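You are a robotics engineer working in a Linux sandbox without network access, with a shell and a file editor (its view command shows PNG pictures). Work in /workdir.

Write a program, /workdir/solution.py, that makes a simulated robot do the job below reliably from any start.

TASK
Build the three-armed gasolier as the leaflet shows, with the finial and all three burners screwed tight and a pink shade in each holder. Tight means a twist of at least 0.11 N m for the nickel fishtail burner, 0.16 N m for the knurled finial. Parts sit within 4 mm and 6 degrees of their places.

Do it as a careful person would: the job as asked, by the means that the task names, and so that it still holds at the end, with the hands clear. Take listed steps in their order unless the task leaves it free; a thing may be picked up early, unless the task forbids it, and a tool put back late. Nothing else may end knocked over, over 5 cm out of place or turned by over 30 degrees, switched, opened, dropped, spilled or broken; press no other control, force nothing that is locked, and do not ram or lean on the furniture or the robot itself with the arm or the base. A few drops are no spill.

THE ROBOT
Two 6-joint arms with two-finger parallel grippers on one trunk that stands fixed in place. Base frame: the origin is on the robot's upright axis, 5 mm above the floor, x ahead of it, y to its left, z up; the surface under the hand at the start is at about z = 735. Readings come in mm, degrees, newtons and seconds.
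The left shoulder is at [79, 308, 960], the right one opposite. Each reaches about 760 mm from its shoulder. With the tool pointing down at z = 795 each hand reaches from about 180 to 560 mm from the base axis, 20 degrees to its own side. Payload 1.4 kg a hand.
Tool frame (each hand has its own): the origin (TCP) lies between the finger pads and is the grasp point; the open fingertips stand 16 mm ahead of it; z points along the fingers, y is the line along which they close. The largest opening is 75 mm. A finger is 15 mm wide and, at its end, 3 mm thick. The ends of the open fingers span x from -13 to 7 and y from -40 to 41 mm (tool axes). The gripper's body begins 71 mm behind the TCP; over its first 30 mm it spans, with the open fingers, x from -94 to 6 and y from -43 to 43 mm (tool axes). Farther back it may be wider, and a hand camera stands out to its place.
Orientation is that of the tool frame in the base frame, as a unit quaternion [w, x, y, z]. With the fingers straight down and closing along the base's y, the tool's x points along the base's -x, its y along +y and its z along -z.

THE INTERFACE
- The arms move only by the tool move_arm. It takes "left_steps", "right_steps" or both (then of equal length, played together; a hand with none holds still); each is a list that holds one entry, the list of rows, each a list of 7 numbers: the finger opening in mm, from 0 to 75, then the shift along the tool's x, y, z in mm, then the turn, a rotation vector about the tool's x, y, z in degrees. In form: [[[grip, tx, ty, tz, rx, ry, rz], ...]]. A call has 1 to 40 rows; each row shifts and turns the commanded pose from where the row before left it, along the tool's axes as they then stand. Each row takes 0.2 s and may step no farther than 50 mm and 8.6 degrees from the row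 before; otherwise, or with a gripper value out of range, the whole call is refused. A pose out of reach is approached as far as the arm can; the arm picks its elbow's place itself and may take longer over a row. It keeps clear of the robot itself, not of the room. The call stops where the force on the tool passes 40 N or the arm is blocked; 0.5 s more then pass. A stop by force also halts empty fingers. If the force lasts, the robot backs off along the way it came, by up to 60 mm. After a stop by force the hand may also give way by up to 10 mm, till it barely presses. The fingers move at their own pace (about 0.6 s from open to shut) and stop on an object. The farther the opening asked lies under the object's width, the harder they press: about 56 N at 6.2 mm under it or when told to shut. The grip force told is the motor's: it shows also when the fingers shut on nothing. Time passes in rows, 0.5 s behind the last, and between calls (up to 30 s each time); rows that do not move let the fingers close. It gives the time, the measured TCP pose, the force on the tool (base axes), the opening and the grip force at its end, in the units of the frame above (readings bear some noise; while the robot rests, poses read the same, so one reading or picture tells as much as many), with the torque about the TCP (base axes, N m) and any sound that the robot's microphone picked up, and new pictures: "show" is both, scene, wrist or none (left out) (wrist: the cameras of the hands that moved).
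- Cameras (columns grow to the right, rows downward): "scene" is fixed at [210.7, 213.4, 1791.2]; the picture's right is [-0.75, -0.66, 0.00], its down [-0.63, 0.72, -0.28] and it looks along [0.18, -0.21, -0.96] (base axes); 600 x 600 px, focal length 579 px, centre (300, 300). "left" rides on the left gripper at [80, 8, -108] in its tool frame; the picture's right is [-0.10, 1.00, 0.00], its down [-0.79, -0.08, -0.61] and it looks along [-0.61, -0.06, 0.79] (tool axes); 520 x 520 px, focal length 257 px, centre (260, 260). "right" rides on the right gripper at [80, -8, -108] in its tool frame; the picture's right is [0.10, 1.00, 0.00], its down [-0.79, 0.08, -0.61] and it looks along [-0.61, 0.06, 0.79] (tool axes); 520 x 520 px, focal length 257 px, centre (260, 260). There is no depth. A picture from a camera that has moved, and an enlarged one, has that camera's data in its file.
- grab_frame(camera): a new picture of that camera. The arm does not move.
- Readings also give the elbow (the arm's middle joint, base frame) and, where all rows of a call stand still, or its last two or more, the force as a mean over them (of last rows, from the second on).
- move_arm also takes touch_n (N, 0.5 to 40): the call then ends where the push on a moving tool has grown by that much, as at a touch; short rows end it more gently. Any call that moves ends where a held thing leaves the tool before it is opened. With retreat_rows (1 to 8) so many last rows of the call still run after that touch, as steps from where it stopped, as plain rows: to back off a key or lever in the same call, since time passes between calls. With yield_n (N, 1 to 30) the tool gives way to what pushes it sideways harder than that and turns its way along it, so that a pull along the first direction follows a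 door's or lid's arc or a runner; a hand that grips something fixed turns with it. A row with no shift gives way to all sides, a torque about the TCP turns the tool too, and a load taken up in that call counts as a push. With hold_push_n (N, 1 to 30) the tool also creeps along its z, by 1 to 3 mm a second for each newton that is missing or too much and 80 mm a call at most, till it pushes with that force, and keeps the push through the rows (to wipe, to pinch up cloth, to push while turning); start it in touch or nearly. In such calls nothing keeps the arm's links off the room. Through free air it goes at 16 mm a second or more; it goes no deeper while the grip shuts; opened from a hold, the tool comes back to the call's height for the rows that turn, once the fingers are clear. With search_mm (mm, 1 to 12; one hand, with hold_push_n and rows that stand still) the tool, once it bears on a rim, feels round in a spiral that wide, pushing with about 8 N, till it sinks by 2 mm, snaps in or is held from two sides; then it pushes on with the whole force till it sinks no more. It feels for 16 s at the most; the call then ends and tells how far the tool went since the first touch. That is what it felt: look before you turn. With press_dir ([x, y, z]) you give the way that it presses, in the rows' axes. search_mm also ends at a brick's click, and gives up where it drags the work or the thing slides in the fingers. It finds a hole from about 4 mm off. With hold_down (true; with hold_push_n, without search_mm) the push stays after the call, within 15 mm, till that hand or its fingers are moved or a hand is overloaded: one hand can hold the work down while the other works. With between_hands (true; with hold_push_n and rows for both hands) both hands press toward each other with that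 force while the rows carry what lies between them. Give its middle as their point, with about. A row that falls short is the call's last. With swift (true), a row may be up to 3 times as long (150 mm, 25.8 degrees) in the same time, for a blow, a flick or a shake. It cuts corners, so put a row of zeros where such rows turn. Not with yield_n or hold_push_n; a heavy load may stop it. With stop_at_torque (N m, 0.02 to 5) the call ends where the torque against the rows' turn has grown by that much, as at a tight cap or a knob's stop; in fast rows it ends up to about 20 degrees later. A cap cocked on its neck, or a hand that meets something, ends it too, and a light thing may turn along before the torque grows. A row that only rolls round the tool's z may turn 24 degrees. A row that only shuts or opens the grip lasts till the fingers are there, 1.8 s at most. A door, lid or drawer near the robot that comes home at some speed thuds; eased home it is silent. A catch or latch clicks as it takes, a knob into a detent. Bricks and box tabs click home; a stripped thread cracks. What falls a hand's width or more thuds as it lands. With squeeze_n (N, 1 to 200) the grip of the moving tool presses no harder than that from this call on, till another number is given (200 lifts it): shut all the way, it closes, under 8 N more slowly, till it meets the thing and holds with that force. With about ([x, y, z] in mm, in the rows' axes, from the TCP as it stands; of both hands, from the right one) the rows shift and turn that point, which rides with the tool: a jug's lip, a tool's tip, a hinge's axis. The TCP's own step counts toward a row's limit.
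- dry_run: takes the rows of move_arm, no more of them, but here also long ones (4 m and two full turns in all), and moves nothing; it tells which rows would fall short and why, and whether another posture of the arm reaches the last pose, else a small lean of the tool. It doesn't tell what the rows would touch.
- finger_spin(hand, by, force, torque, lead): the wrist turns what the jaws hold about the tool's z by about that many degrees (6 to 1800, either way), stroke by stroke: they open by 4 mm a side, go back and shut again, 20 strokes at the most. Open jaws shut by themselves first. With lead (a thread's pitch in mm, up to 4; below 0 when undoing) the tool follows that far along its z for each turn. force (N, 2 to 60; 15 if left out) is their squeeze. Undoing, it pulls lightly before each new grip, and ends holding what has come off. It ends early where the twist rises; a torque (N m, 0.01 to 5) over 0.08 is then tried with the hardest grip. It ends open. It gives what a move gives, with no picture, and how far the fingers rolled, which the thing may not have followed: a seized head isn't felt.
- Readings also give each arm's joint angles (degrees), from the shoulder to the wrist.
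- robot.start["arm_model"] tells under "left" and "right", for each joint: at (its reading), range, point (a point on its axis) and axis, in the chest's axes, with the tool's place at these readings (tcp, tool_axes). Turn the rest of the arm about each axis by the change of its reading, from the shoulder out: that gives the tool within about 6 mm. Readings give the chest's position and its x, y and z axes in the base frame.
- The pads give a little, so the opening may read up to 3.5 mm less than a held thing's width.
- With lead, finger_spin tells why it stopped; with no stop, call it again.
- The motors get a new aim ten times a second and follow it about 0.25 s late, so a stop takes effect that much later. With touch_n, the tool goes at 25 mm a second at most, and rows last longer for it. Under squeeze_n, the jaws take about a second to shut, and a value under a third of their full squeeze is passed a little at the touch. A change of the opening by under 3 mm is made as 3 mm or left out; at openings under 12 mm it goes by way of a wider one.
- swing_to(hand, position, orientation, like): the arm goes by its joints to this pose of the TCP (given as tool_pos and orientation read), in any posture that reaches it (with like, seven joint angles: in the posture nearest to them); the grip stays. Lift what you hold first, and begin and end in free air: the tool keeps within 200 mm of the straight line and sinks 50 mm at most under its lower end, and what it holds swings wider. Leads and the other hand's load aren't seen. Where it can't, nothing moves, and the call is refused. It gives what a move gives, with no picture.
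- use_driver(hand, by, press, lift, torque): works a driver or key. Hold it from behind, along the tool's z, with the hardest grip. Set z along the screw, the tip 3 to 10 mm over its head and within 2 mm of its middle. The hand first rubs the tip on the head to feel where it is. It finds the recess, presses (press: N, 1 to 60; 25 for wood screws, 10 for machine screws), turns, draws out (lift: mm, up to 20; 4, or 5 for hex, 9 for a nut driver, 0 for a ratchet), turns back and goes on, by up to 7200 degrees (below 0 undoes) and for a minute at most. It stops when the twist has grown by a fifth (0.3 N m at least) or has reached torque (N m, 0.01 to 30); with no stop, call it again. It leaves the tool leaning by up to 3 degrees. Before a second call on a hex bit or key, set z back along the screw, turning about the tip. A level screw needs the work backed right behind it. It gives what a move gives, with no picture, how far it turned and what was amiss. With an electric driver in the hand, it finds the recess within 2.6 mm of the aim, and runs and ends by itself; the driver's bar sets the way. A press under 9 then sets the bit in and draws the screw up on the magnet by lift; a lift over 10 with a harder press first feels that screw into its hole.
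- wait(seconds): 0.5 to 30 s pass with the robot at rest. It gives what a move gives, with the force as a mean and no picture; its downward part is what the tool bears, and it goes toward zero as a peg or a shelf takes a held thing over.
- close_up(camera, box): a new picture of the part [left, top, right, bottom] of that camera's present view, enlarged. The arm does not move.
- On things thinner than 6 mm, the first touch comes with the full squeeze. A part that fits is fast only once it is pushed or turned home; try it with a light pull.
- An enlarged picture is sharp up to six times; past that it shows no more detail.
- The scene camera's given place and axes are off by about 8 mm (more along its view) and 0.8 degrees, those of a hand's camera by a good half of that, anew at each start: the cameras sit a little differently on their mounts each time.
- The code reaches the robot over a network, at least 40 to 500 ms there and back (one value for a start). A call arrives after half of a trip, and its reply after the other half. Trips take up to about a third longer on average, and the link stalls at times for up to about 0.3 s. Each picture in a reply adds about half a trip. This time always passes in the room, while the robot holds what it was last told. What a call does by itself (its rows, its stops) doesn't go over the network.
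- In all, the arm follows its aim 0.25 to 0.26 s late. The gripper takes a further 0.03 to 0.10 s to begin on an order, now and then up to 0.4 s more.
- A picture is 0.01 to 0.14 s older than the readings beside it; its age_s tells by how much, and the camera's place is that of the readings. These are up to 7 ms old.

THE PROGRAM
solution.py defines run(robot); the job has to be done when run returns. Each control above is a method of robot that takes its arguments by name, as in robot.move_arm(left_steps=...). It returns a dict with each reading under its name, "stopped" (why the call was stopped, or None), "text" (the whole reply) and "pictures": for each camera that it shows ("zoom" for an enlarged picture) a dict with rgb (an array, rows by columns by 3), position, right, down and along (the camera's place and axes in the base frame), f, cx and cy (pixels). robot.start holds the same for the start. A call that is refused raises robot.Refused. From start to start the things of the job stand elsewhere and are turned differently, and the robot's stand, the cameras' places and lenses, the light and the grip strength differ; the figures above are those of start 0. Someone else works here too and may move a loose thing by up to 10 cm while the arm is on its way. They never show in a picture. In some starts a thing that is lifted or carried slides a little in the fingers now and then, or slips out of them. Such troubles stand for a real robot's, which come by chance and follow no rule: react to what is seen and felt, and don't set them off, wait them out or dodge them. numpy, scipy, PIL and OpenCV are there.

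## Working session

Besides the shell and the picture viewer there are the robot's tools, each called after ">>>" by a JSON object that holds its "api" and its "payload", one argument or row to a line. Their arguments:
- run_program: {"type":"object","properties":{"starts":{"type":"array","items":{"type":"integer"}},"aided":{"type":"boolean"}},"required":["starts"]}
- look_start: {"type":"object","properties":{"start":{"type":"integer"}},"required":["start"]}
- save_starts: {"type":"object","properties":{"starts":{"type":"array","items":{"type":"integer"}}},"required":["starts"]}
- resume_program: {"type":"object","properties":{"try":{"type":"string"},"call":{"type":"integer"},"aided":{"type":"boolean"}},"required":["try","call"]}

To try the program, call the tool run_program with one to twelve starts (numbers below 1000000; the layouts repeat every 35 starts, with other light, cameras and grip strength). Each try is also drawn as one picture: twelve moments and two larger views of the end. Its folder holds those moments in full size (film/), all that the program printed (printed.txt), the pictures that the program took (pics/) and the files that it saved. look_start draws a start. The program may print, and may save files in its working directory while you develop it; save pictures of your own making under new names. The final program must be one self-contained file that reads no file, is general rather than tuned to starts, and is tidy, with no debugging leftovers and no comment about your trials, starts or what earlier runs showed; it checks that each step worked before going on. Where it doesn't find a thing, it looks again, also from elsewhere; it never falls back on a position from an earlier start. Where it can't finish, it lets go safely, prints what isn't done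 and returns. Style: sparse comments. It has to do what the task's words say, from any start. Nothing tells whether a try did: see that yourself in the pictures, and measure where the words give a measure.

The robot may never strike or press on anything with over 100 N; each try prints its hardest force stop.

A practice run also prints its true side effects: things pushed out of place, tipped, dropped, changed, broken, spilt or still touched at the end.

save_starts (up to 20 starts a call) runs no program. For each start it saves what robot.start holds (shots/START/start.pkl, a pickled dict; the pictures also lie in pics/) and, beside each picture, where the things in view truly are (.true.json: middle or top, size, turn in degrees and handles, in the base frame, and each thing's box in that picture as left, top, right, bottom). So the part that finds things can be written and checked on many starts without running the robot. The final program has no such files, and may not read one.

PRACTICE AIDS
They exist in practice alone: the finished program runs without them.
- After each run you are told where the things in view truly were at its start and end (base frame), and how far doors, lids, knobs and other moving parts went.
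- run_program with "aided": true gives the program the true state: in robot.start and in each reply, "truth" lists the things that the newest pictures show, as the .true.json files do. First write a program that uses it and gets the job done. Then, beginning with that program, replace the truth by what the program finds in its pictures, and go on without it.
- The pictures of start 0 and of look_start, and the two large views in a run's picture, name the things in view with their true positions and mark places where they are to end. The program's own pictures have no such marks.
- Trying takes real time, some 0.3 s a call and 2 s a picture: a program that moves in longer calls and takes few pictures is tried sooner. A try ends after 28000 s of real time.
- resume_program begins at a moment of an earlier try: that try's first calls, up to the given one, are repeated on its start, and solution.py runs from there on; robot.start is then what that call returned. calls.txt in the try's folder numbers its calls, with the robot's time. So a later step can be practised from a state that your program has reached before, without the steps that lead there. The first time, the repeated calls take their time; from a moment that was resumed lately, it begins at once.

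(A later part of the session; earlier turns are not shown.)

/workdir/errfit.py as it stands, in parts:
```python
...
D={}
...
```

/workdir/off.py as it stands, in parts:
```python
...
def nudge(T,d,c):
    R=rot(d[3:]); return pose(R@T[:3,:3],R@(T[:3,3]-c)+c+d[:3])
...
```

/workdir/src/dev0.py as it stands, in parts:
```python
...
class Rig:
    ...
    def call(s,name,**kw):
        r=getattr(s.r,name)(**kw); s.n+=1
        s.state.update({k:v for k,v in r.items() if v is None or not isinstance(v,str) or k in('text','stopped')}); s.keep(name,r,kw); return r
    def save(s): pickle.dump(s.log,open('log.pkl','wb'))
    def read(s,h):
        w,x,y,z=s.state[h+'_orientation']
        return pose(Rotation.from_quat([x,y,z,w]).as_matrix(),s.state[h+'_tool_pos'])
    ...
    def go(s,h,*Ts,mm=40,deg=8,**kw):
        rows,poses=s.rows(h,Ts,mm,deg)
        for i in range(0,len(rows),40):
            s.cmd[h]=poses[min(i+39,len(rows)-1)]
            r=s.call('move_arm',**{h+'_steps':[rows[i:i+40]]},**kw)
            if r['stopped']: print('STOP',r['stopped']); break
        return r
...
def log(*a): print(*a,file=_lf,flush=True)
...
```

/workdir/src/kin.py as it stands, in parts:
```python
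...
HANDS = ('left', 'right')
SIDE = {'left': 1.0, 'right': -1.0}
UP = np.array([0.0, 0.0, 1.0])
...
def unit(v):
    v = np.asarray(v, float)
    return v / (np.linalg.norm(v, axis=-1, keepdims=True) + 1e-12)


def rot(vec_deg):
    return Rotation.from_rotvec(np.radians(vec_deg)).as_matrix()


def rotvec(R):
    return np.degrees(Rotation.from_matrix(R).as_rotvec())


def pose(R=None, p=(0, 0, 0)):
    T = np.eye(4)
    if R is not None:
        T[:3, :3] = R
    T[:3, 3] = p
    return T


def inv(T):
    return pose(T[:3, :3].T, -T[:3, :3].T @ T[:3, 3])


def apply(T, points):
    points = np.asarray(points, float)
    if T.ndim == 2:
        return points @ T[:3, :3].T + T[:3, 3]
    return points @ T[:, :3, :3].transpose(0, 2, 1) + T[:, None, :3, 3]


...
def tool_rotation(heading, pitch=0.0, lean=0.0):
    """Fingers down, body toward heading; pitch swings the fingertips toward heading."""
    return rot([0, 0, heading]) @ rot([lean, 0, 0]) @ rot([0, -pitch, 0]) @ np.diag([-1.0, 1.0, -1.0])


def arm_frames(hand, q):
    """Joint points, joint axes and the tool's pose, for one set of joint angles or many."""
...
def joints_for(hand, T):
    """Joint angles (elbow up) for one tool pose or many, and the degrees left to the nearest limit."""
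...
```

```bash
cd /workdir && cat > errfit2.py <<'E'
import sys; argv=sys.argv[1:]
exec(open('/workdir/errfit.py').read().split("if __name__")[0])
def grav(h,q):
    P,A,T=arm_frames(h,q)
    ms=[(1.2,(P[1]+P[2])/2,1),(1.0,(P[2]+P[3])/2,2),(.45,P[4],3),(.9,apply(T,[-44,0,-90]),5)]
    return np.array([sum(m*9.81e-3*(np.cross(c-P[j],-UP)@A[j]) for m,c,n in ms if n>=j) for j in range(6)])
def qfeat(h,r,opt):
    tau=grav(h,r['q']); f={'off':np.ones(6),'flex':tau,'gain':(r['q']-[0,20,90,60,90,0])/100,'dir':np.sign(r['dq']),'glash':np.tanh(tau/.02),'fric':r['qc']-r['q'],'sin':np.sin(np.radians(r['q'])),'cos':np.cos(np.radians(r['q'])),'sin2':np.sin(2*np.radians(r['q'])),'cos2':np.cos(2*np.radians(r['q']))}
    names=[n for n in f if n in opt]
    return names,np.hstack([np.diag(f[n]) for n in names])
def fit(h,rows,opt):
    names=qfeat(h,rows[0],opt)[0]; B=[qfeat(h,r,opt)[1] for r in rows]; n=B[0].shape[1]; x=np.zeros(n+6+42)
    sd=np.r_[np.full(n,4),[4,4,4,.6,.6,.6],[3,3,3,1,1,1] if 'base' in opt else [1e-4]*6,np.tile([2,2,2] *('len' in opt)+[1e-4]*3*('len' not in opt)+[.5 if 'twist' in opt else 1e-4]*3,6)]
    W=[np.linalg.inv(r['cov']*4+np.diag([.2,.2,.2,.05,.05,.05])**2) for r in rows]; Z=np.zeros((3,3))
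    for it in range(12):
        H=np.diag(1/sd**2); g=-x/sd**2; E=[]; PP=[]
        for r,b,w in zip(rows,B,W):
            P,A,T=arm_frames(h,r['q']+b@x[:n]); T2=T@inv(arm_frames(h,r['q'])[2])@r['T0']@pose(rot(x[n+3:n+6]),x[n:n+3]); c=T2[:3,3]; R=T2[:3,:3]
            blk=lambda F,p:np.block([[F,np.radians(np.cross(F.T,c-p)).T],[Z,F]])
            fr=lambda a,b:np.array([a,unit(b),np.cross(a,unit(b))]).T
            G=np.hstack([blk(np.eye(3),P[0]),blk(fr(A[0],A[1]),P[1]),blk(fr(A[1],P[2]-P[1]),P[2]),blk(fr(A[1],P[3]-P[2]),P[3]),blk(fr(A[3],A[4]),P[4]),blk(fr(A[4],A[5]),P[4]),0*blk(R,c)])
            T2=nudge(T2,G@x[n+6:],c)
            e=np.r_[r['T'][:3,3]-T2[:3,3],rotvec(r['T'][:3,:3]@T2[:3,:3].T)]; J=np.hstack([np.hstack([np.radians(np.cross(A,c-P)),A]).T@b,blk(R,c),G])
            m=e@w@e; k=1/(1+m/(20*max(1,3**(6-it)))); H+=k*J.T@w@J; g+=k*J.T@w@e; E.append(e); PP.append((J,k*w))
        x+=np.linalg.solve(H,g)
    loo=np.array([e+J@np.linalg.solve(H-J.T@w@J,J.T@w@e) for e,(J,w) in zip(E,PP)])
    return names,x,n,np.array(E),loo
if __name__=='__main__':
  for opt in argv:
    print('==',opt); opt=opt.split(','); LL=[]
    for k,rows in D.items():
        names,x,n,E,loo=fit(k[1],rows,opt); LL.append(loo)
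        if 'v' in opt: print(k,'mad',1.48*np.median(abs(E),0),'loo',1.48*np.median(abs(loo),0),'cam',x[n:n+6],'base',x[n+6:n+12],*[f'\n      {a} {x[6*i:6*i+6]}' for i,a in enumerate(names)])
    print('LOO',1.48*np.median(abs(np.vstack(LL)),0),np.percentile(abs(np.vstack(LL)),90,axis=0))
E
time python errfit2.py off off,flex,v off,gain off,flex,gain off,flex,dir off,flex,glash off,flex,fric off,flex,base off,flex,len off,flex,twist off,flex,sin,cos off,flex,sin2,cos2 off,flex,len,twist,base
```

```text
== off
LOO [2.66 3.2  2.32 0.44 0.44 0.26] [5.82 6.85 6.29 0.71 0.88 0.46]
== off,flex,v
('35', 'left') mad [1.63 1.83 1.29 0.24 0.32 0.29] loo [1.69 2.09 1.48 0.26 0.36 0.29] cam [-0.96 -3.21  2.16 -0.33 -0.14  0.04] base [ 0.  0.  0.  0. -0.  0.] 
      off [-0.27  0.64 -0.9   1.61 -0.26 -1.51] 
      flex [ 0.   -0.01 -0.05  0.86  0.53  0.  ]
('35', 'right') mad [1.45 3.33 1.46 0.36 0.36 0.18] loo [2.06 3.12 1.53 0.39 0.45 0.18] cam [-2.61 -2.51  1.54  0.35 -0.08  0.16] base [ 0. -0.  0.  0. -0. -0.] 
      off [-0.3   5.19 -5.19  4.26  2.82  2.01] 
      flex [ 0.   -0.22  0.31  0.21 -0.01  0.  ]
('38', 'left') mad [7.13 9.3  4.2  0.63 0.94 0.28] loo [ 7.09 10.01  4.58  0.62  1.01  0.3 ] cam [ 8.7  -1.83 -5.57 -0.51  0.07 -0.44] base [-0.  0.  0. -0.  0.  0.] 
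      off [-0.86 -3.54  4.57 -6.21 -0.34 -0.78] 
      flex [ 0.    0.24 -0.28 -0.8  -0.62  0.  ]
('38', 'right') mad [1.89 2.24 2.09 0.34 0.31 0.27] loo [2.07 2.54 2.3  0.46 0.34 0.32] cam [-3.44  4.62  8.59  0.1  -0.09  0.05] base [ 0.  0.  0. -0. -0. -0.] 
      off [-0.8   2.46 -4.04  2.06  0.01 -2.93] 
      flex [ 0.   -0.1   0.55  0.39 -0.81  0.  ]
('40', 'left') mad [1.79 2.69 1.87 0.45 0.53 0.23] loo [1.9  2.99 2.03 0.51 0.61 0.25] cam [-1.19 -7.24  5.33 -0.12  0.16  0.14] base [ 0.  0.  0. -0. -0.  0.] 
      off [-0.29  1.62 -1.02  1.65 -1.8   0.79] 
      flex [ 0.   -0.09 -0.14  0.86 -1.83 -0.  ]
('40', 'right') mad [2.21 3.25 1.82 0.42 0.5  0.11] loo [2.58 3.63 2.06 0.43 0.53 0.11] cam [-2.64  4.55  6.31  0.23  0.15  0.19] base [ 0.  0.  0. -0. -0.  0.] 
      off [ 0.3   2.74 -2.98  3.33  2.87 -2.01] 
      flex [ 0.   -0.11 -0.01  0.95 -1.12 -0.  ]
('45', 'left') mad [3.95 5.09 1.91 0.5  0.52 0.29] loo [4.34 5.75 1.96 0.59 0.56 0.3 ] cam [-3.99  2.87 -3.35 -0.48  0.05  0.33] base [-0. -0. -0.  0. -0. -0.] 
      off [ 1.24 -1.84  0.85 -1.79  1.86 -0.74] 
      flex [ 0.    0.11  0.06 -0.18  1.    0.  ]
('45', 'right') mad [0.76 0.84 0.62 0.37 0.38 0.19] loo [0.85 0.94 0.69 0.42 0.4  0.21] cam [ 0.28 -1.36  0.65 -0.23  0.2   0.09] base [ 0.  0. -0.  0. -0.  0.] 
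      off [ 0.26 -0.86  1.54 -0.6   0.55 -0.18] 
      flex [ 0.    0.06 -0.21  0.63  0.58 -0.  ]
LOO [2.29 2.97 1.82 0.42 0.48 0.26] [5.41 6.71 3.89 0.83 0.93 0.43]
== off,gain
LOO [2.16 2.79 1.57 0.42 0.54 0.41] [4.26 5.37 4.28 0.75 0.97 0.75]
== off,flex,gain
LOO [1.97 2.57 1.66 0.42 0.45 0.39] [4.56 4.9  4.24 0.85 0.89 0.75]
== off,flex,dir
LOO [2.29 2.52 1.73 0.48 0.46 0.22] [4.69 6.66 3.95 0.82 0.89 0.41]
== off,flex,glash
LOO [2.27 2.91 1.7  0.43 0.44 0.25] [5.39 6.47 3.82 0.84 0.92 0.4 ]
== off,flex,fric
LOO [2.31 2.91 1.72 0.46 0.47 0.21] [4.85 6.5  3.94 0.8  0.91 0.39]
== off,flex,base
LOO [0.87 1.05 0.83 0.14 0.19 0.23] [2.31 2.03 2.1  0.35 0.45 0.32]
== off,flex,len
LOO [1.65 2.74 1.27 0.3  0.34 0.25] [4.99 6.8  2.93 0.67 0.69 0.39]
== off,flex,twist
LOO [2.08 2.79 1.86 0.42 0.43 0.27] [4.61 6.72 3.54 0.68 0.8  0.53]
== off,flex,sin,cos
LOO [2.03 2.49 1.7  0.44 0.47 0.37] [4.76 4.91 4.16 0.82 0.97 0.81]
== off,flex,sin2,cos2
LOO [2.12 2.27 1.74 0.38 0.5  0.38] [4.76 5.19 4.14 0.91 0.96 0.76]
== off,flex,len,twist,base
LOO [1.01 1.02 0.77 0.16 0.21 0.21] [2.37 2.13 2.02 0.31 0.47 0.37]
real	0m18.828s
user	0m18.952s
sys	0m0.060s
```

```bash
cd /workdir && sed -i "s/\[3,3,3,1,1,1\] if 'base' in opt/[20,20,20,3,3,3] if 'base' in opt/" errfit2.py && time python errfit2.py off,base,v off,flex,base off,base,gain off,base,dir,v off,base,glash off,base,fric off,base,len off,base,twist off,base,sin,cos off,base,flex,dir off,base,flex,dir,glash off,base,flex,dir,len,twist
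```

```text
== off,base,v
('35', 'left') mad [0.56 0.81 0.73 0.23 0.29 0.27] loo [0.71 0.84 0.81 0.27 0.3  0.29] cam [-1.9   0.44 -2.93 -0.09 -0.05  0.18] base [ 6.7   1.8  -2.86 -0.06 -0.46 -0.04] 
      off [ 0.06  0.5   0.03  1.45 -0.3  -1.12]
('35', 'right') mad [1.07 1.24 0.65 0.2  0.23 0.18] loo [0.98 1.42 0.71 0.22 0.28 0.19] cam [-3.3  -1.63  1.5   0.24 -0.29  0.02] base [17.34  0.22 -5.99  0.3  -1.01  0.23] 
      off [ 0.4   1.23 -0.21  4.51  2.66  2.95]
('38', 'left') mad [1.29 1.92 2.07 0.37 0.34 0.25] loo [1.36 2.18 2.39 0.45 0.34 0.28] cam [ 6.42 -1.58  2.81 -0.27  0.41  0.  ] base [-22.01   1.61   3.91   0.22  -0.79   0.04] 
      off [-0.08  1.07  0.41 -6.27 -0.82  0.08]
('38', 'right') mad [0.61 0.71 0.72 0.27 0.09 0.26] loo [0.75 0.82 0.81 0.3  0.08 0.27] cam [-3.1   4.91  7.06 -0.1  -0.2  -0.12] base [10.43  0.81 -4.03 -0.25 -0.94 -0.11] 
      off [-0.2   0.65  0.35  2.1  -0.87 -2.32]
('40', 'left') mad [1.16 1.54 1.43 0.13 0.36 0.21] loo [1.3  1.77 1.48 0.17 0.4  0.21] cam [-1.37 -2.4   1.74 -0.11  0.14  0.21] base [ 8.64  2.54 -2.66  0.07 -1.27  0.16] 
      off [-0.29  0.9   1.14  0.48 -1.55  0.59]
('40', 'right') mad [0.78 1.04 0.87 0.23 0.24 0.17] loo [0.97 1.1  0.96 0.27 0.27 0.17] cam [-1.72  9.1   1.77  0.   -0.    0.05] base [11.14  4.15 -5.73  0.08 -0.89  0.19] 
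      off [ 0.33  0.78 -0.05  2.96  2.54 -1.73]
('45', 'left') mad [0.66 0.95 0.92 0.19 0.14 0.24] loo [0.83 1.17 0.93 0.21 0.15 0.26] cam [-3.74  4.29 -2.81 -0.1  -0.11  0.27] base [-9.93 -2.08  0.01 -0.03 -0.79 -0.14] 
      off [ 0.24  0.78  0.06 -2.41  1.53 -1.37]
('45', 'right') mad [1.03 0.85 0.83 0.13 0.31 0.19] loo [1.11 1.19 0.96 0.14 0.33 0.2 ] cam [ 0.52  1.   -1.35 -0.14  0.12  0.02] base [-0.7   0.45 -2.07  0.08 -0.87  0.06] 
      off [ 0.1   0.74  0.46 -0.64  0.5  -0.26]
LOO [1.05 1.24 0.99 0.23 0.28 0.23] [2.95 2.07 2.03 0.49 0.66 0.34]
== off,flex,base
LOO [0.87 1.1  0.83 0.13 0.19 0.23] [2.29 2.04 2.1  0.33 0.45 0.32]
== off,base,gain
LOO [0.99 1.07 0.76 0.17 0.22 0.2 ] [2.52 2.14 2.11 0.36 0.54 0.32]
== off,base,dir,v
('35', 'left') mad [1.13 0.9  0.65 0.19 0.32 0.05] loo [1.11 1.01 0.77 0.22 0.34 0.05] cam [-1.81 -0.43 -2.24 -0.14 -0.04  0.13] base [ 5.05  1.87 -1.96 -0.04 -0.4  -0.03] 
      off [ 0.06  0.65 -0.23  1.46 -0.29 -1.19] 
      dir [-0.19 -0.04 -0.05 -0.   -0.09 -0.04]
('35', 'right') mad [0.95 0.67 0.47 0.2  0.2  0.07] loo [1.   0.71 0.54 0.22 0.23 0.08] cam [-3.22 -1.92  1.38  0.26 -0.25  0.04] base [16.43 -0.17 -5.69  0.15 -0.83  0.27] 
      off [ 0.47  1.2  -0.46  4.52  2.65  2.96] 
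      dir [-0.19 -0.06 -0.02 -0.05 -0.04 -0.06]
('38', 'left') mad [1.14 1.69 1.58 0.31 0.27 0.17] loo [1.36 1.93 1.9  0.38 0.37 0.19] cam [ 6.53 -1.23  2.78 -0.24  0.41 -0.07] base [-22.38   1.73   1.46   0.25  -0.77   0.03] 
      off [-0.06  0.89  0.16 -5.95 -0.86  0.1 ] 
      dir [-0.13  0.02 -0.07 -0.13 -0.03 -0.02]
('38', 'right') mad [0.66 0.7  0.59 0.22 0.11 0.06] loo [0.63 0.88 0.65 0.23 0.13 0.07] cam [-2.8   4.77  6.53 -0.11 -0.27 -0.09] base [10.11  0.58 -5.01 -0.11 -1.02 -0.11] 
      off [-0.2   0.93  0.04  2.28 -0.86 -2.41] 
      dir [-0.16 -0.05 -0.03 -0.07 -0.05 -0.06]
('40', 'left') mad [1.95 1.34 1.2  0.13 0.32 0.12] loo [2.1  1.54 1.19 0.16 0.37 0.14] cam [-1.6  -2.47  2.27 -0.09  0.18  0.26] base [ 7.52  2.47 -2.88  0.03 -1.32  0.16] 
      off [-0.29  1.03  0.85  0.63 -1.55  0.6 ] 
      dir [-0.14 -0.01 -0.02 -0.08 -0.04 -0.04]
('40', 'right') mad [0.76 0.89 0.67 0.2  0.29 0.11] loo [0.83 1.02 0.8  0.24 0.36 0.11] cam [-1.82  8.86  1.54 -0.04  0.01  0.06] base [10.71  3.34 -5.99  0.09 -0.9   0.21] 
      off [ 0.37  0.93 -0.34  3.08  2.54 -1.64] 
      dir [-0.16 -0.06 -0.06 -0.06 -0.11 -0.06]
('45', 'left') mad [0.81 0.56 0.66 0.16 0.16 0.07] loo [0.9  0.69 0.74 0.19 0.19 0.07] cam [-3.72  4.04 -2.18 -0.08 -0.1   0.3 ] base [-10.32  -1.76   0.16  -0.01  -0.76  -0.16] 
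      off [ 0.29  0.73 -0.01 -2.35  1.51 -1.34] 
      dir [-0.17  0.02 -0.02 -0.05 -0.07 -0.05]
('45', 'right') mad [0.68 0.46 0.87 0.14 0.28 0.06] loo [0.79 0.49 0.87 0.12 0.37 0.08] cam [ 0.8   0.24 -0.54 -0.2   0.11  0.09] base [-1.38  0.21 -2.29  0.07 -0.92  0.05] 
      off [ 0.1   0.8   0.14 -0.37  0.53 -0.28] 
      dir [-0.15  0.02 -0.01 -0.06 -0.11 -0.08]
LOO [0.97 0.89 0.82 0.2  0.27 0.08] [2.41 2.07 2.04 0.47 0.62 0.24]
== off,base,glash
LOO [0.96 1.18 0.8  0.17 0.23 0.22] [2.53 2.1  1.82 0.43 0.51 0.32]
== off,base,fric
LOO [1.06 0.97 0.86 0.2  0.27 0.13] [2.73 1.81 2.1  0.45 0.65 0.27]
== off,base,len
LOO [1.01 1.14 0.91 0.21 0.29 0.24] [2.85 2.15 2.46 0.52 0.66 0.34]
== off,base,twist
LOO [1.08 1.19 1.04 0.19 0.28 0.23] [2.87 2.27 2.17 0.47 0.59 0.38]
== off,base,sin,cos
LOO [1.01 1.05 0.77 0.18 0.24 0.2 ] [2.56 2.01 2.15 0.35 0.58 0.35]
== off,base,flex,dir
LOO [0.64 0.62 0.64 0.11 0.18 0.08] [2.49 1.67 2.09 0.29 0.47 0.24]
== off,base,flex,dir,glash
LOO [0.6  0.61 0.6  0.11 0.18 0.08] [2.48 1.66 2.08 0.31 0.46 0.24]
== off,base,flex,dir,len,twist
LOO [0.6  0.64 0.65 0.12 0.18 0.08] [2.17 2.   2.22 0.28 0.47 0.21]
real	0m17.376s
user	0m17.525s
sys	0m0.044s
```

```bash
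cd /workdir && cat > errfit3.py <<'E'
import sys; argv=sys.argv[1:]
exec(open('/workdir/errfit2.py').read().split("\nif __name__")[0])
Z=np.zeros((3,3))
def predict(h,r,x,opt):
    """x: dict of params"""
    q=r['q']; tau=grav(h,q)
    f={'off':np.ones(6),'flex':tau,'gain':(q-[0,20,90,60,90,0])/100,'dir':np.sign(r['dq']),'glash':np.tanh(tau/.02),'fric':r['qc']-q,'sin':np.sin(np.radians(q)),'cos':np.cos(np.radians(q))}
    q2=q+sum(f[n]*x[n] for n in f if n in opt)
    P,A,T=arm_frames(h,q2); T2=T@inv(arm_frames(h,q)[2])@r['T0']@pose(rot(x['cam'][3:]),x['cam'][:3]); c=T2[:3,3]; tcp=T[:3,3]
    blk=lambda F,p:np.block([[F,np.radians(np.cross(F.T,c-p)).T],[Z,F]])
    Jq=np.hstack([np.radians(np.cross(A,c-P)),A]).T
    J={n:Jq*f[n] for n in f}; J['cam']=blk(T2[:3,:3],c)
    Jp=np.hstack([np.radians(np.cross(A,tcp-P)),0*A]).T
    lin={'base':blk(np.eye(3),P[0]),'poff':Jp,'pflex':Jp*tau,'tool':blk(T[:3,:3],tcp),'wrot':blk(np.eye(3),tcp)*[0,0,0,1,1,1],'psin':Jp*f['sin'],'pcos':Jp*f['cos']}
    for n in lin:
        if n in opt: T2=nudge(T2,lin[n]@x[n],c); J[n]=lin[n]
    return np.r_[r['T'][:3,3]-T2[:3,3],rotvec(r['T'][:3,:3]@T2[:3,:3].T)],np.hstack([J[n] for n in opt])
SD={'cam':[4,4,4,.6,.6,.6],'base':[20,20,20,3,3,3],'flex':[.2,.2,.2,1,1,1]}
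def fit(h,rows,opt):
    x=np.zeros((len(opt),6)); sd=np.concatenate([SD.get(n,[4]*6) for n in opt])
    W=[np.linalg.inv(r['cov']*4+np.diag([.2,.2,.2,.05,.05,.05])**2) for r in rows]
    for it in range(12):
        H=np.diag(1/sd**2); g=-x.ravel()/sd**2; E=[]; PP=[]
        for r,w in zip(rows,W):
            e,J=predict(h,r,dict(zip(opt,x)),opt)
            m=e@w@e; k=1/(1+m/(20*max(1,3**(6-it)))); H+=k*J.T@w@J; g+=k*J.T@w@e; E.append(e); PP.append((J,k*w))
        x+=np.linalg.solve(H,g).reshape(-1,6)
    return x,np.array(E),np.array([e+J@np.linalg.solve(H-J.T@w@J,J.T@w@e) for e,(J,w) in zip(E,PP)])
if __name__=='__main__':
  for o in argv:
    print('==',o); opt=[a for a in o.split(',') if a!='v']+['cam']; LL=[]
    for k,rows in D.items():
        x,E,loo=fit(k[1],rows,opt); LL.append(loo)
        if o.endswith(',v'): print(k,'mad',1.48*np.median(abs(E),0),'loo',1.48*np.median(abs(loo),0),'\n    ',*[f' {a} {x[i]}' for i,a in enumerate(opt)])
    print('LOO',1.48*np.median(abs(np.vstack(LL)),0),np.percentile(abs(np.vstack(LL)),90,axis=0))
E
python errfit3.py off,poff off,poff,flex,dir,v off,poff,flex,dir,base,v off,tool,flex,dir off,tool,flex,dir,base off,wrot,flex,dir off,wrot,flex,dir,base,v  off,poff,flex,dir,base,pflex
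```

```text
== off,poff
LOO [2.25 3.11 2.35 0.4  0.4  0.22] [5.27 7.94 5.07 0.72 0.67 0.43]
== off,poff,flex,dir,v
('35', 'left') mad [1.61 1.35 1.82 0.19 0.36 0.12] loo [1.88 1.55 1.97 0.24 0.4  0.12] 
      off [ 0.02  0.45  0.08  0.69 -0.23 -1.22]  poff [-0.21 -0.19 -0.55  0.06  0.3   0.67]  flex [ 0.    0.01 -0.    0.57  0.35  0.  ]  dir [-0.29 -0.09 -0.04 -0.03 -0.12 -0.12]  cam [-0.98 -3.16  0.52 -0.36 -0.02  0.14]
('35', 'right') mad [1.7  3.03 1.14 0.36 0.41 0.17] loo [1.83 3.62 1.08 0.41 0.52 0.19] 
      off [ 0.38  3.16 -1.78  2.86  2.75  2.61]  poff [-0.32  1.69 -3.26  1.39  0.67 -1.5 ]  flex [ 0.   -0.19  0.29  0.29  0.95 -0.  ]  dir [-0.27 -0.08 -0.   -0.02 -0.02 -0.07]  cam [-1.8  -3.25  2.23  0.1  -0.16  0.08]
('38', 'left') mad [ 6.42 10.06  5.47  0.77  0.39  0.36] loo [ 8.23 11.8   5.99  0.78  0.41  0.35] 
      off [-0.59 -2.4  -0.03 -3.3  -0.94 -0.34]  poff [ 0.05  0.21  2.57 -0.7   2.81 -3.32]  flex [ 0.    0.17 -0.17 -0.57  0.27 -0.  ]  dir [ 0.08  0.28  0.1  -0.02  0.22 -0.01]  cam [ 4.39  0.91 -1.52 -0.09  0.09 -0.19]
('38', 'right') mad [1.16 2.54 2.22 0.22 0.22 0.19] loo [1.49 3.32 2.9  0.28 0.22 0.24] 
      off [-0.64  0.56 -1.27  0.66 -0.07 -2.76]  poff [-0.32  0.18 -1.65  0.28  0.1  -0.83]  flex [ 0.   -0.02  0.55  0.44 -0.14  0.  ]  dir [-0.14 -0.18 -0.07 -0.1  -0.05 -0.08]  cam [-2.2   2.62 10.08  0.03 -0.16 -0.01]
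('40', 'left') mad [1.91 1.85 2.15 0.41 0.45 0.22] loo [2.06 2.22 2.25 0.55 0.5  0.29] 
      off [-0.25  1.08  0.04  0.83 -1.77  0.89]  poff [ 0.09  0.24 -0.81 -0.01  0.46  0.83]  flex [ 0.   -0.08 -0.05  0.59 -1.61 -0.  ]  dir [-0.23  0.03  0.06  0.01  0.01 -0.04]  cam [-1.35 -6.4   4.41 -0.2   0.22  0.24]
('40', 'right') mad [1.97 2.38 1.14 0.33 0.21 0.21] loo [2.36 2.57 1.44 0.38 0.22 0.23] 
      off [ 0.08  1.34 -0.98  1.59  2.94 -2.16]  poff [ 0.24  0.35 -1.98  0.6  -0.04 -0.57]  flex [ 0.   -0.04  0.16  0.96 -0.95 -0.  ]  dir [-0.26 -0.05  0.08  0.09 -0.05 -0.12]  cam [-1.61  4.08  4.67  0.09  0.16  0.17]
('45', 'left') mad [2.68 3.33 1.93 0.4  0.38 0.08] loo [2.89 3.65 2.14 0.46 0.39 0.06] 
      off [ 0.67 -0.98 -0.5  -0.92  2.01 -1.41]  poff [ 0.58  0.17  0.66  0.24 -0.72  1.93]  flex [ 0.    0.07 -0.03  0.08  0.79 -0.  ]  dir [-0.15 -0.02  0.    0.02 -0.02 -0.1 ]  cam [-2.44  3.43 -2.64 -0.3  -0.06  0.19]
('45', 'right') mad [0.58 0.71 0.58 0.31 0.32 0.09] loo [0.72 0.77 0.78 0.33 0.38 0.08] 
      off [-0.04 -0.65  0.52 -0.41  0.66 -0.45]  poff [ 0.25 -0.5   0.66 -0.26 -0.16  0.09]  flex [ 0.    0.07 -0.1   0.53  0.66 -0.  ]  dir [-0.15 -0.06 -0.04 -0.04 -0.1  -0.1 ]  cam [ 0.44 -1.71  1.21 -0.29  0.27  0.19]
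LOO [2.18 2.5  1.98 0.42 0.37 0.17] [5.07 6.8  4.22 0.79 0.77 0.36]
== off,poff,flex,dir,base,v
('35', 'left') mad [0.81 0.69 0.71 0.12 0.18 0.07] loo [0.95 0.69 0.87 0.14 0.21 0.09] 
      off [ 0.02  0.35  0.21  0.94 -0.31 -1.27]  poff [ 0.04 -0.17 -0.31  0.42 -0.09  0.83]  flex [ 0.    0.05 -0.    0.42  0.68  0.  ]  dir [-0.17 -0.06 -0.01 -0.01 -0.03 -0.04]  base [ 5.42  2.09 -1.29 -0.05 -0.52 -0.01]  cam [-1.34 -1.75 -1.2  -0.19 -0.03  0.1 ]
('35', 'right') mad [0.34 0.54 0.43 0.09 0.1  0.05] loo [0.42 0.71 0.49 0.1  0.12 0.06] 
      off [0.48 1.05 0.52 2.95 2.7  3.04]  poff [-0.06 -0.44 -0.98  1.45 -0.09 -1.64]  flex [ 0.    0.04  0.05  0.45  0.96 -0.  ]  dir [-0.18 -0.05  0.02 -0.   -0.03 -0.06]  base [16.82  0.21 -3.13  0.19 -0.79  0.27]  cam [-2.06 -4.06  3.7   0.15 -0.23 -0.  ]
('38', 'left') mad [1.34 1.53 1.47 0.21 0.18 0.15] loo [1.76 1.82 1.95 0.28 0.22 0.14] 
      off [-0.12 -0.83 -0.71 -4.04 -0.95  0.13]  poff [ 0.13  0.93  1.05 -2.28  0.48 -2.98]  flex [0.   0.05 0.06 0.28 0.43 0.  ]  dir [-0.12  0.03 -0.03 -0.09 -0.03 -0.05]  base [-21.95   1.47   3.41   0.21  -0.7    0.07]  cam [ 4.15 -2.37  4.73 -0.25  0.35  0.04]
('38', 'right') mad [0.43 0.22 0.26 0.07 0.09 0.05] loo [0.53 0.3  0.35 0.09 0.08 0.06] 
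      off [-0.28  0.66  0.59  1.6  -0.84 -2.43]  poff [ 0.03 -0.3  -0.38  0.63 -0.06 -1.15]  flex [ 0.    0.04 -0.02  0.46  0.65 -0.  ]  dir [-0.16 -0.08 -0.03 -0.07 -0.04 -0.05]  base [ 9.78  0.98 -3.2  -0.11 -0.98 -0.16]  cam [-2.04  3.18  8.67 -0.11 -0.21 -0.17]
('40', 'left') mad [1.1  1.19 1.32 0.12 0.26 0.11] loo [1.8  1.52 1.56 0.16 0.28 0.11] 
      off [-0.33  0.95  0.88  0.77 -1.52  0.5 ]  poff [ 0.07  0.09  0.02 -0.09  0.01  0.87]  flex [ 0.    0.03 -0.05  0.49  0.71 -0.  ]  dir [-0.14 -0.04 -0.02 -0.03 -0.03 -0.04]  base [ 6.66  2.23 -1.    0.09 -1.56  0.19]  cam [-1.   -4.2   4.26 -0.1   0.18  0.22]
('40', 'right') mad [0.43 0.33 0.34 0.07 0.1  0.06] loo [0.45 0.5  0.42 0.1  0.12 0.06] 
      off [ 0.36  0.6   0.35  1.97  2.65 -1.66]  poff [ 0.01 -0.39 -0.64  0.99 -0.04 -0.62]  flex [ 0.    0.05  0.02  0.58  0.8  -0.  ]  dir [-0.14 -0.08 -0.01  0.01 -0.08 -0.07]  base [10.49  3.79 -3.97  0.21 -0.88  0.2 ]  cam [-1.48  6.45  3.9  -0.09  0.03  0.02]
('45', 'left') mad [0.47 0.44 0.76 0.09 0.11 0.03] loo [0.57 0.58 0.85 0.12 0.15 0.04] 
      off [ 0.42 -0.12 -0.32 -1.62  1.51 -1.23]  poff [-0.19  0.54  0.35 -0.95  0.25  2.15]  flex [ 0.    0.04  0.04  0.3   0.77 -0.  ]  dir [-0.17 -0.04 -0.   -0.02 -0.06 -0.04]  base [-10.82  -2.17   1.59  -0.06  -0.97  -0.24]  cam [-2.45  2.62 -0.79 -0.16  0.01  0.25]
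('45', 'right') mad [0.53 0.44 0.4  0.09 0.13 0.07] loo [0.55 0.55 0.6  0.09 0.16 0.07] 
      off [ 0.06 -0.11  0.35 -0.35  0.54 -0.35]  poff [ 0.09 -0.14  0.31 -0.38 -0.01  0.1 ]  flex [ 0.    0.07 -0.01  0.39  0.65 -0.  ]  dir [-0.14 -0.05 -0.   -0.03 -0.1  -0.09]  base [-0.92  0.28 -0.65  0.06 -0.86  0.03]  cam [ 0.42 -1.47  1.23 -0.26  0.17  0.14]
LOO [0.61 0.61 0.61 0.12 0.16 0.08] [2.4  1.8  2.25 0.29 0.48 0.24]
== off,tool,flex,dir
LOO [2.31 2.56 1.73 0.47 0.46 0.22] [4.73 6.64 4.13 0.83 0.89 0.41]
== off,tool,flex,dir,base
LOO [0.63 0.61 0.62 0.12 0.18 0.08] [2.51 1.66 2.04 0.29 0.47 0.23]
== off,wrot,flex,dir
LOO [2.54 2.62 1.56 0.33 0.47 0.15] [5.34 6.28 4.9  0.68 0.99 0.33]
== off,wrot,flex,dir,base,v
('35', 'left') mad [0.84 0.78 0.73 0.13 0.19 0.07] loo [0.93 0.78 0.91 0.15 0.22 0.09] 
      off [ 0.06  0.22 -0.15  1.45 -0.33 -1.24]  wrot [ 0.    0.    0.   -0.02 -0.05  0.06]  flex [ 0.    0.04 -0.    0.42  0.67  0.  ]  dir [-0.17 -0.06 -0.01 -0.01 -0.03 -0.04]  base [ 5.54  1.94 -1.14 -0.02 -0.45 -0.03]  cam [-1.89 -1.65 -1.18 -0.19 -0.05  0.12]
('35', 'right') mad [0.31 0.54 0.42 0.09 0.1  0.05] loo [0.37 0.67 0.5  0.1  0.13 0.08] 
      off [ 0.45  0.58 -0.43  4.38  2.66  2.98]  wrot [ 0.    0.    0.   -0.05  0.01  0.04]  flex [0.   0.04 0.04 0.45 0.95 0.  ]  dir [-0.18 -0.06  0.02 -0.   -0.03 -0.06]  base [16.82  0.28 -3.38  0.21 -0.81  0.25]  cam [-3.16 -4.17  3.6   0.14 -0.27  0.04]
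('38', 'left') mad [1.27 1.32 1.13 0.22 0.17 0.17] loo [1.46 1.71 1.39 0.31 0.24 0.17] 
      off [-0.09  0.15  0.64 -6.01 -0.87  0.05]  wrot [ 0.    0.    0.   -0.17  0.22  0.01]  flex [ 0.    0.05 -0.06  0.4   0.57  0.  ]  dir [-0.12 -0.02 -0.06 -0.08 -0.02 -0.06]  base [-22.34   1.7    2.11   0.28  -0.83   0.05]  cam [ 6.55 -2.78  4.56 -0.27  0.4  -0.07]
('38', 'right') mad [0.4  0.23 0.26 0.06 0.09 0.06] loo [0.55 0.27 0.33 0.09 0.09 0.07] 
      off [-0.27  0.4   0.18  2.25 -0.88 -2.46]  wrot [ 0.    0.    0.   -0.06 -0.02 -0.02]  flex [ 0.    0.04 -0.02  0.46  0.64 -0.  ]  dir [-0.16 -0.08 -0.03 -0.07 -0.04 -0.05]  base [ 9.79  1.04 -3.21 -0.08 -0.98 -0.15]  cam [-2.85  3.14  8.6  -0.11 -0.24 -0.14]
('40', 'left') mad [1.14 1.19 1.22 0.12 0.25 0.1 ] loo [1.77 1.5  1.38 0.16 0.31 0.11] 
      off [-0.28  0.98  0.91  0.71 -1.48  0.5 ]  wrot [ 0.    0.    0.   -0.07 -0.08  0.12]  flex [ 0.    0.03 -0.05  0.49  0.68 -0.  ]  dir [-0.15 -0.04 -0.01 -0.03 -0.03 -0.04]  base [ 6.79  2.25 -1.12  0.1  -1.49  0.15]  cam [-1.67 -4.03  4.22 -0.09  0.16  0.25]
('40', 'right') mad [0.45 0.34 0.26 0.08 0.11 0.06] loo [0.41 0.35 0.45 0.1  0.12 0.06] 
      off [ 0.36  0.26 -0.28  2.97  2.63 -1.67]  wrot [ 0.    0.    0.   -0.05  0.   -0.  ]  flex [ 0.    0.05  0.02  0.59  0.8  -0.  ]  dir [-0.14 -0.08 -0.01  0.01 -0.08 -0.07]  base [10.56  3.83 -4.    0.23 -0.89  0.2 ]  cam [-1.91  6.43  3.84 -0.09  0.02  0.04]
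('45', 'left') mad [0.54 0.55 0.45 0.1  0.11 0.05] loo [0.61 0.65 0.67 0.11 0.16 0.05] 
      off [ 0.29  0.54  0.1  -2.61  1.65 -1.26]  wrot [ 0.    0.    0.   -0.14  0.16 -0.15]  flex [ 0.    0.04  0.01  0.37  0.79 -0.  ]  dir [-0.16 -0.05 -0.01 -0.01 -0.06 -0.04]  base [-11.05  -2.06   1.76  -0.05  -1.07  -0.16]  cam [-3.93  2.66 -0.54 -0.15 -0.06  0.29]
('45', 'right') mad [0.62 0.45 0.53 0.09 0.14 0.06] loo [0.65 0.53 0.69 0.11 0.18 0.07] 
      off [ 0.12 -0.03  0.64 -0.68  0.57 -0.36]  wrot [ 0.    0.    0.    0.04  0.18 -0.13]  flex [ 0.    0.06 -0.02  0.41  0.66 -0.  ]  dir [-0.14 -0.05 -0.01 -0.03 -0.1  -0.09]  base [-1.03  0.28 -0.66  0.05 -0.98  0.07]  cam [ 0.48 -1.38  1.21 -0.26  0.18  0.13]
LOO [0.61 0.65 0.63 0.11 0.17 0.08] [2.25 1.85 2.24 0.29 0.47 0.24]
== off,poff,flex,dir,base,pflex
LOO [0.63 0.61 0.7  0.11 0.16 0.08] [2.42 1.7  2.38 0.31 0.46 0.24]
```

```bash
cd /workdir
cat > src/e5.py <<'E'
def run(robot):
    g=Rig(robot); rng=np.random.default_rng(1)
    def goq(Q,**kw):
        R={}
        for h in HANDS:
            rows=[]
            for q in Q[h]:
                T=arm_frames(h,q)[2]; D=inv(g.cmd[h])@T; g.cmd[h]=T; rows.append([75.,*map(float,D[:3,3]),*map(float,rotvec(D[:3,:3]))])
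            R[h+'_steps']=[rows]
        r=g.call('move_arm',**R,**kw); g.log[-1]['tag']=tag
        if r['stopped']: print(r['stopped'])
    for pi,(x,z,p) in enumerate(((330,960,0),(470,980,15))):
        q0={}; tag='go'
        for h in HANDS:
            T=pose(tool_rotation(-25*SIDE[h],p),[60+(x-60)*.906,SIDE[h]*(300-(x-60)*.42),z]); g.go(h,T); q0[h]=joints_for(h,T)[0]
        tag=f'ramp{pi}'
        for a in np.r_[np.arange(0,2,.4),np.arange(2,-2,-.15),np.arange(-2,2,.15)]: goq({h:[q0[h]+a*np.array([1,1,-1,1,1,1])] for h in HANDS})
        tag=f'rand{pi}'
        for k in range(50):
            d=rng.uniform(-2.2,2.2,6); goq({h:[q0[h]+d] for h in HANDS})
            if k%10==0: tag=f'still{pi}'; goq({h:[q0[h]+d]*10 for h in HANDS}); tag=f'rand{pi}'
        tag=f'dith{pi}'
        for k in range(8):
            d=rng.uniform(-2,2,6); rep=1+k%2; n=20//rep; goq({h:[q0[h]+d+(-1)**i*2*(1-(i+1)/n)*np.array([1,1,-1,1,1,1]) for i in range(n) for _ in range(rep)] for h in HANDS})
    g.save()
E
cat src/kin.py src/dev0.py src/e5.py > solution.py
```

```text
(no output)
```

>>> {"api": "run_program", "payload": {
  "starts": [0,3]
}}

```text
start 0: the program crashed; ended at 116 s after 105 calls; force stops 0; side effects: none; picture: runs/009_start0/film.png
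truly, at the start (base frame, mm): gasolier stand middle [506.0, 28.0, 802.0], turned -92.0 degrees; scroll arm middle [402.0, 94.0, 761.0], turned 80.0 degrees; pierced glass holder middle [277.0, -170.0, 752.0], turned -116.0 degrees; pink tulip shade middle [356.0, -33.0, 769.0], turned -58.0 degrees; scroll arm middle [417.0, 322.0, 770.0], turned -94.0 degrees; pierced glass holder middle [433.0, -151.0, 752.0], turned 115.0 degrees; pink tulip shade middle [620.0, -269.0, 764.0], turned 89.0 degrees; scroll arm middle [487.0, 318.0, 770.0], turned -94.0 degrees; pierced glass holder middle [300.0, -444.0, 743.0], turned -166.0 degrees; pink tulip shade middle [522.0, -142.0, 779.0], turned 114.0 degrees; bronze hub cover middle [540.0, 227.0, 752.0], turned -167.0 degrees; nickel fishtail burner middle [292.0, 117.0, 745.0], turned 145.0 degrees; nickel fishtail burner middle [388.0, -251.0, 763.0], turned -94.0 degrees; nickel fishtail burner middle [473.0, -54.0, 745.0], turned 167.0 degrees; knurled finial middle [589.0, 120.0, 747.0], turned -179.0 degrees; gasolier glass parts board middle [403.0, -252.0, 740.0], turned -94.0 degrees
truly, at the end (base frame, mm): gasolier stand middle [506.0, 28.0, 802.0], turned -92.0 degrees; scroll arm middle [402.0, 94.0, 761.0], turned 80.0 degrees; pierced glass holder middle [277.0, -170.0, 752.0], turned -116.0 degrees; pink tulip shade middle [356.0, -33.0, 769.0], turned -58.0 degrees; scroll arm middle [417.0, 322.0, 770.0], turned -94.0 degrees; pierced glass holder middle [433.0, -151.0, 752.0], turned 115.0 degrees; pink tulip shade middle [620.0, -269.0, 764.0], turned 89.0 degrees; scroll arm middle [487.0, 318.0, 770.0], turned -94.0 degrees; pierced glass holder middle [300.0, -444.0, 743.0], turned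 -166.0 degrees; pink tulip shade middle [522.0, -142.0, 779.0], turned 114.0 degrees; bronze hub cover middle [540.0, 227.0, 752.0], turned -167.0 degrees; nickel fishtail burner middle [292.0, 117.0, 745.0], turned 145.0 degrees; nickel fishtail burner middle [388.0, -251.0, 763.0], turned -94.0 degrees; nickel fishtail burner middle [473.0, -54.0, 745.0], turned 167.0 degrees; knurled finial middle [589.0, 120.0, 747.0], turned -179.0 degrees; gasolier glass parts board middle [403.0, -252.0, 740.0], turned -94.0 degrees
Traceback (most recent call last):
  File "solution.py", line 174, in run
    d=rng.uniform(-2.2,2.2,6); goq({h:[q0[h]+d] for h in HANDS})
                               ~~~^^^^^^^^^^^^^^^^^^^^^^^^^^^^^^
  File "solution.py", line 164, in goq
    r=g.call('move_arm',**R,**kw); g.log[-1]['tag']=tag
  File "solution.py", line 113, in call
    r=getattr(s.r,name)(**kw); s.n+=1
Refused: row 1 steps farther than a row can; nothing moved

start 3: the program crashed; ended at 137 s after 105 calls; force stops 0; side effects: none; picture: runs/009_start3/film.png
truly, at the start (base frame, mm): gasolier stand middle [387.0, 227.0, 815.0], turned -93.0 degrees; scroll arm middle [509.0, 568.0, 773.0], turned 100.0 degrees; pierced glass holder middle [203.0, 265.0, 756.0], turned 92.0 degrees; pink tulip shade middle [384.0, 98.0, 782.0], turned 170.0 degrees; scroll arm middle [277.0, 343.0, 773.0], turned -175.0 degrees; pierced glass holder middle [253.0, 62.0, 763.0], turned -29.0 degrees; pink tulip shade middle [492.0, 23.0, 792.0], turned 39.0 degrees; scroll arm middle [354.0, 497.0, 783.0], turned -85.0 degrees; pierced glass holder middle [296.0, -228.0, 761.0], turned 92.0 degrees; pink tulip shade middle [247.0, -96.0, 792.0], turned 42.0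 degrees; bronze hub cover middle [318.0, 615.0, 765.0], turned 6.0 degrees; nickel fishtail burner middle [288.0, -23.0, 767.0], turned 142.0 degrees; nickel fishtail burner middle [360.0, -69.0, 776.0], turned -84.0 degrees; nickel fishtail burner middle [358.0, -245.0, 758.0], turned -157.0 degrees; knurled finial middle [145.0, 451.0, 758.0], turned 48.0 degrees; gasolier glass parts board middle [375.0, -68.0, 753.0], turned -84.0 degrees
truly, at the end (base frame, mm): gasolier stand middle [387.0, 227.0, 815.0], turned -93.0 degrees; scroll arm middle [509.0, 568.0, 773.0], turned 100.0 degrees; pierced glass holder middle [203.0, 265.0, 756.0], turned 92.0 degrees; pink tulip shade middle [384.0, 98.0, 782.0], turned 170.0 degrees; scroll arm middle [277.0, 343.0, 773.0], turned -175.0 degrees; pierced glass holder middle [253.0, 62.0, 763.0], turned -29.0 degrees; pink tulip shade middle [492.0, 23.0, 792.0], turned 39.0 degrees; scroll arm middle [354.0, 497.0, 783.0], turned -85.0 degrees; pierced glass holder middle [296.0, -228.0, 761.0], turned 92.0 degrees; pink tulip shade middle [247.0, -96.0, 792.0], turned 42.0 degrees; bronze hub cover middle [318.0, 615.0, 765.0], turned 6.0 degrees; nickel fishtail burner middle [288.0, -23.0, 767.0], turned 142.0 degrees; nickel fishtail burner middle [360.0, -69.0, 776.0], turned -84.0 degrees; nickel fishtail burner middle [358.0, -245.0, 758.0], turned -157.0 degrees; knurled finial middle [145.0, 451.0, 758.0], turned 48.0 degrees; gasolier glass parts board middle [375.0, -68.0, 753.0], turned -84.0 degrees
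Traceback (most recent call last):
  File "solution.py", line 174, in run
    d=rng.uniform(-2.2,2.2,6); goq({h:[q0[h]+d] for h in HANDS})
                               ~~~^^^^^^^^^^^^^^^^^^^^^^^^^^^^^^
  File "solution.py", line 164, in goq
    r=g.call('move_arm',**R,**kw); g.log[-1]['tag']=tag
  File "solution.py", line 113, in call
    r=getattr(s.r,name)(**kw); s.n+=1
Refused: row 1 steps farther than a row can; nothing moved
```

```bash
cd /workdir && python - <<'E'
s=open('src/e5.py').read()
s=s.replace("d=rng.uniform(-2.2,2.2,6); goq({h:[q0[h]+d] for h in HANDS})","d=rng.uniform(-2.2,2.2,6); goq({h:list(np.linspace(joints_for(h,g.cmd[h])[0],q0[h]+d,4)[1:]) for h in HANDS})")
s=s.replace("goq({h:[q0[h]+d+(-1)**i*2*(1-(i+1)/n)","goq({h:list(np.linspace(joints_for(h,g.cmd[h])[0],q0[h]+d,4)[1:])+[q0[h]+d+(-1)**i*1.6*(1-(i+1)/n)")
s=s.replace("def run(robot):\n    g=Rig(robot);","def run(robot):\n    g=Rig(robot)\n    try: main(g)\n    finally: g.save()\ndef main(g):\n   ")
open('src/e5.py','w').write(s)
E
cat src/kin.py src/dev0.py src/e5.py > solution.py; python -c "import ast;ast.parse(open('solution.py').read())"
```

```text
(no output)
```

>>> {"api": "run_program", "payload": {
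  "starts": [0,3],
  "aided": true
}}

```text
start 0: the program ran to its end; ended at 386 s after 248 calls; force stops 0; side effects: none; picture: runs/010_start0/film.png
truly, at the start (base frame, mm): gasolier stand middle [506.0, 28.0, 802.0], turned -92.0 degrees; scroll arm middle [402.0, 94.0, 761.0], turned 80.0 degrees; pierced glass holder middle [277.0, -170.0, 752.0], turned -116.0 degrees; pink tulip shade middle [356.0, -33.0, 769.0], turned -58.0 degrees; scroll arm middle [417.0, 322.0, 770.0], turned -94.0 degrees; pierced glass holder middle [433.0, -151.0, 752.0], turned 115.0 degrees; pink tulip shade middle [620.0, -269.0, 764.0], turned 89.0 degrees; scroll arm middle [487.0, 318.0, 770.0], turned -94.0 degrees; pierced glass holder middle [300.0, -444.0, 743.0], turned -166.0 degrees; pink tulip shade middle [522.0, -142.0, 779.0], turned 114.0 degrees; bronze hub cover middle [540.0, 227.0, 752.0], turned -167.0 degrees; nickel fishtail burner middle [292.0, 117.0, 745.0], turned 145.0 degrees; nickel fishtail burner middle [388.0, -251.0, 763.0], turned -94.0 degrees; nickel fishtail burner middle [473.0, -54.0, 745.0], turned 167.0 degrees; knurled finial middle [589.0, 120.0, 747.0], turned -179.0 degrees; gasolier glass parts board middle [403.0, -252.0, 740.0], turned -94.0 degrees
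truly, at the end (base frame, mm): gasolier stand middle [506.0, 28.0, 802.0], turned -92.0 degrees; scroll arm middle [402.0, 94.0, 761.0], turned 80.0 degrees; pierced glass holder middle [277.0, -170.0, 752.0], turned -116.0 degrees; pink tulip shade middle [356.0, -33.0, 769.0], turned -58.0 degrees; scroll arm middle [417.0, 322.0, 770.0], turned -94.0 degrees; pierced glass holder middle [433.0, -151.0, 752.0], turned 115.0 degrees; pink tulip shade middle [620.0, -269.0, 764.0], turned 89.0 degrees; scroll arm middle [487.0, 318.0, 770.0], turned -94.0 degrees; pierced glass holder middle [300.0, -444.0, 743.0], turned -166.0 degrees; pink tulip shade middle [522.0, -142.0, 779.0], turned 114.0 degrees; bronze hub cover middle [540.0, 227.0, 752.0], turned -167.0 degrees; nickel fishtail burner middle [292.0, 117.0, 745.0], turned 145.0 degrees; nickel fishtail burner middle [388.0, -251.0, 763.0], turned -94.0 degrees; nickel fishtail burner middle [473.0, -54.0, 745.0], turned 167.0 degrees; gasolier glass parts board middle [403.0, -252.0, 740.0], turned -94.0 degrees; gasolier arm parts board middle [442.0, 316.0, 749.0], turned -94.0 degrees

start 3: the program ran to its end; ended at 434 s after 248 calls; force stops 0; side effects: none; picture: runs/010_start3/film.png
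truly, at the start (base frame, mm): gasolier stand middle [387.0, 227.0, 815.0], turned -93.0 degrees; scroll arm middle [509.0, 568.0, 773.0], turned 100.0 degrees; pierced glass holder middle [203.0, 265.0, 756.0], turned 92.0 degrees; pink tulip shade middle [384.0, 98.0, 782.0], turned 170.0 degrees; scroll arm middle [277.0, 343.0, 773.0], turned -175.0 degrees; pierced glass holder middle [253.0, 62.0, 763.0], turned -29.0 degrees; pink tulip shade middle [492.0, 23.0, 792.0], turned 39.0 degrees; scroll arm middle [354.0, 497.0, 783.0], turned -85.0 degrees; pierced glass holder middle [296.0, -228.0, 761.0], turned 92.0 degrees; pink tulip shade middle [247.0, -96.0, 792.0], turned 42.0 degrees; bronze hub cover middle [318.0, 615.0, 765.0], turned 6.0 degrees; nickel fishtail burner middle [288.0, -23.0, 767.0], turned 142.0 degrees; nickel fishtail burner middle [360.0, -69.0, 776.0], turned -84.0 degrees; nickel fishtail burner middle [358.0, -245.0, 758.0], turned -157.0 degrees; knurled finial middle [145.0, 451.0, 758.0], turned 48.0 degrees; gasolier glass parts board middle [375.0, -68.0, 753.0], turned -84.0 degrees
truly, at the end (base frame, mm): gasolier stand middle [387.0, 227.0, 815.0], turned -93.0 degrees; scroll arm middle [509.0, 568.0, 773.0], turned 100.0 degrees; pierced glass holder middle [203.0, 265.0, 756.0], turned 92.0 degrees; pink tulip shade middle [384.0, 98.0, 782.0], turned 170.0 degrees; scroll arm middle [277.0, 343.0, 773.0], turned -175.0 degrees; pierced glass holder middle [253.0, 62.0, 763.0], turned -29.0 degrees; pink tulip shade middle [492.0, 23.0, 792.0], turned 39.0 degrees; scroll arm middle [354.0, 497.0, 783.0], turned -85.0 degrees; pink tulip shade middle [247.0, -96.0, 792.0], turned 42.0 degrees; bronze hub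 cover middle [318.0, 615.0, 765.0], turned 6.0 degrees; nickel fishtail burner middle [288.0, -23.0, 767.0], turned 142.0 degrees; nickel fishtail burner middle [360.0, -69.0, 776.0], turned -84.0 degrees; nickel fishtail burner middle [358.0, -245.0, 758.0], turned -157.0 degrees; knurled finial middle [145.0, 451.0, 758.0], turned 48.0 degrees; gasolier glass parts board middle [375.0, -68.0, 753.0], turned -84.0 degrees; gasolier leaflet middle [638.0, 250.0, 881.0], turned -85.0 degrees
```

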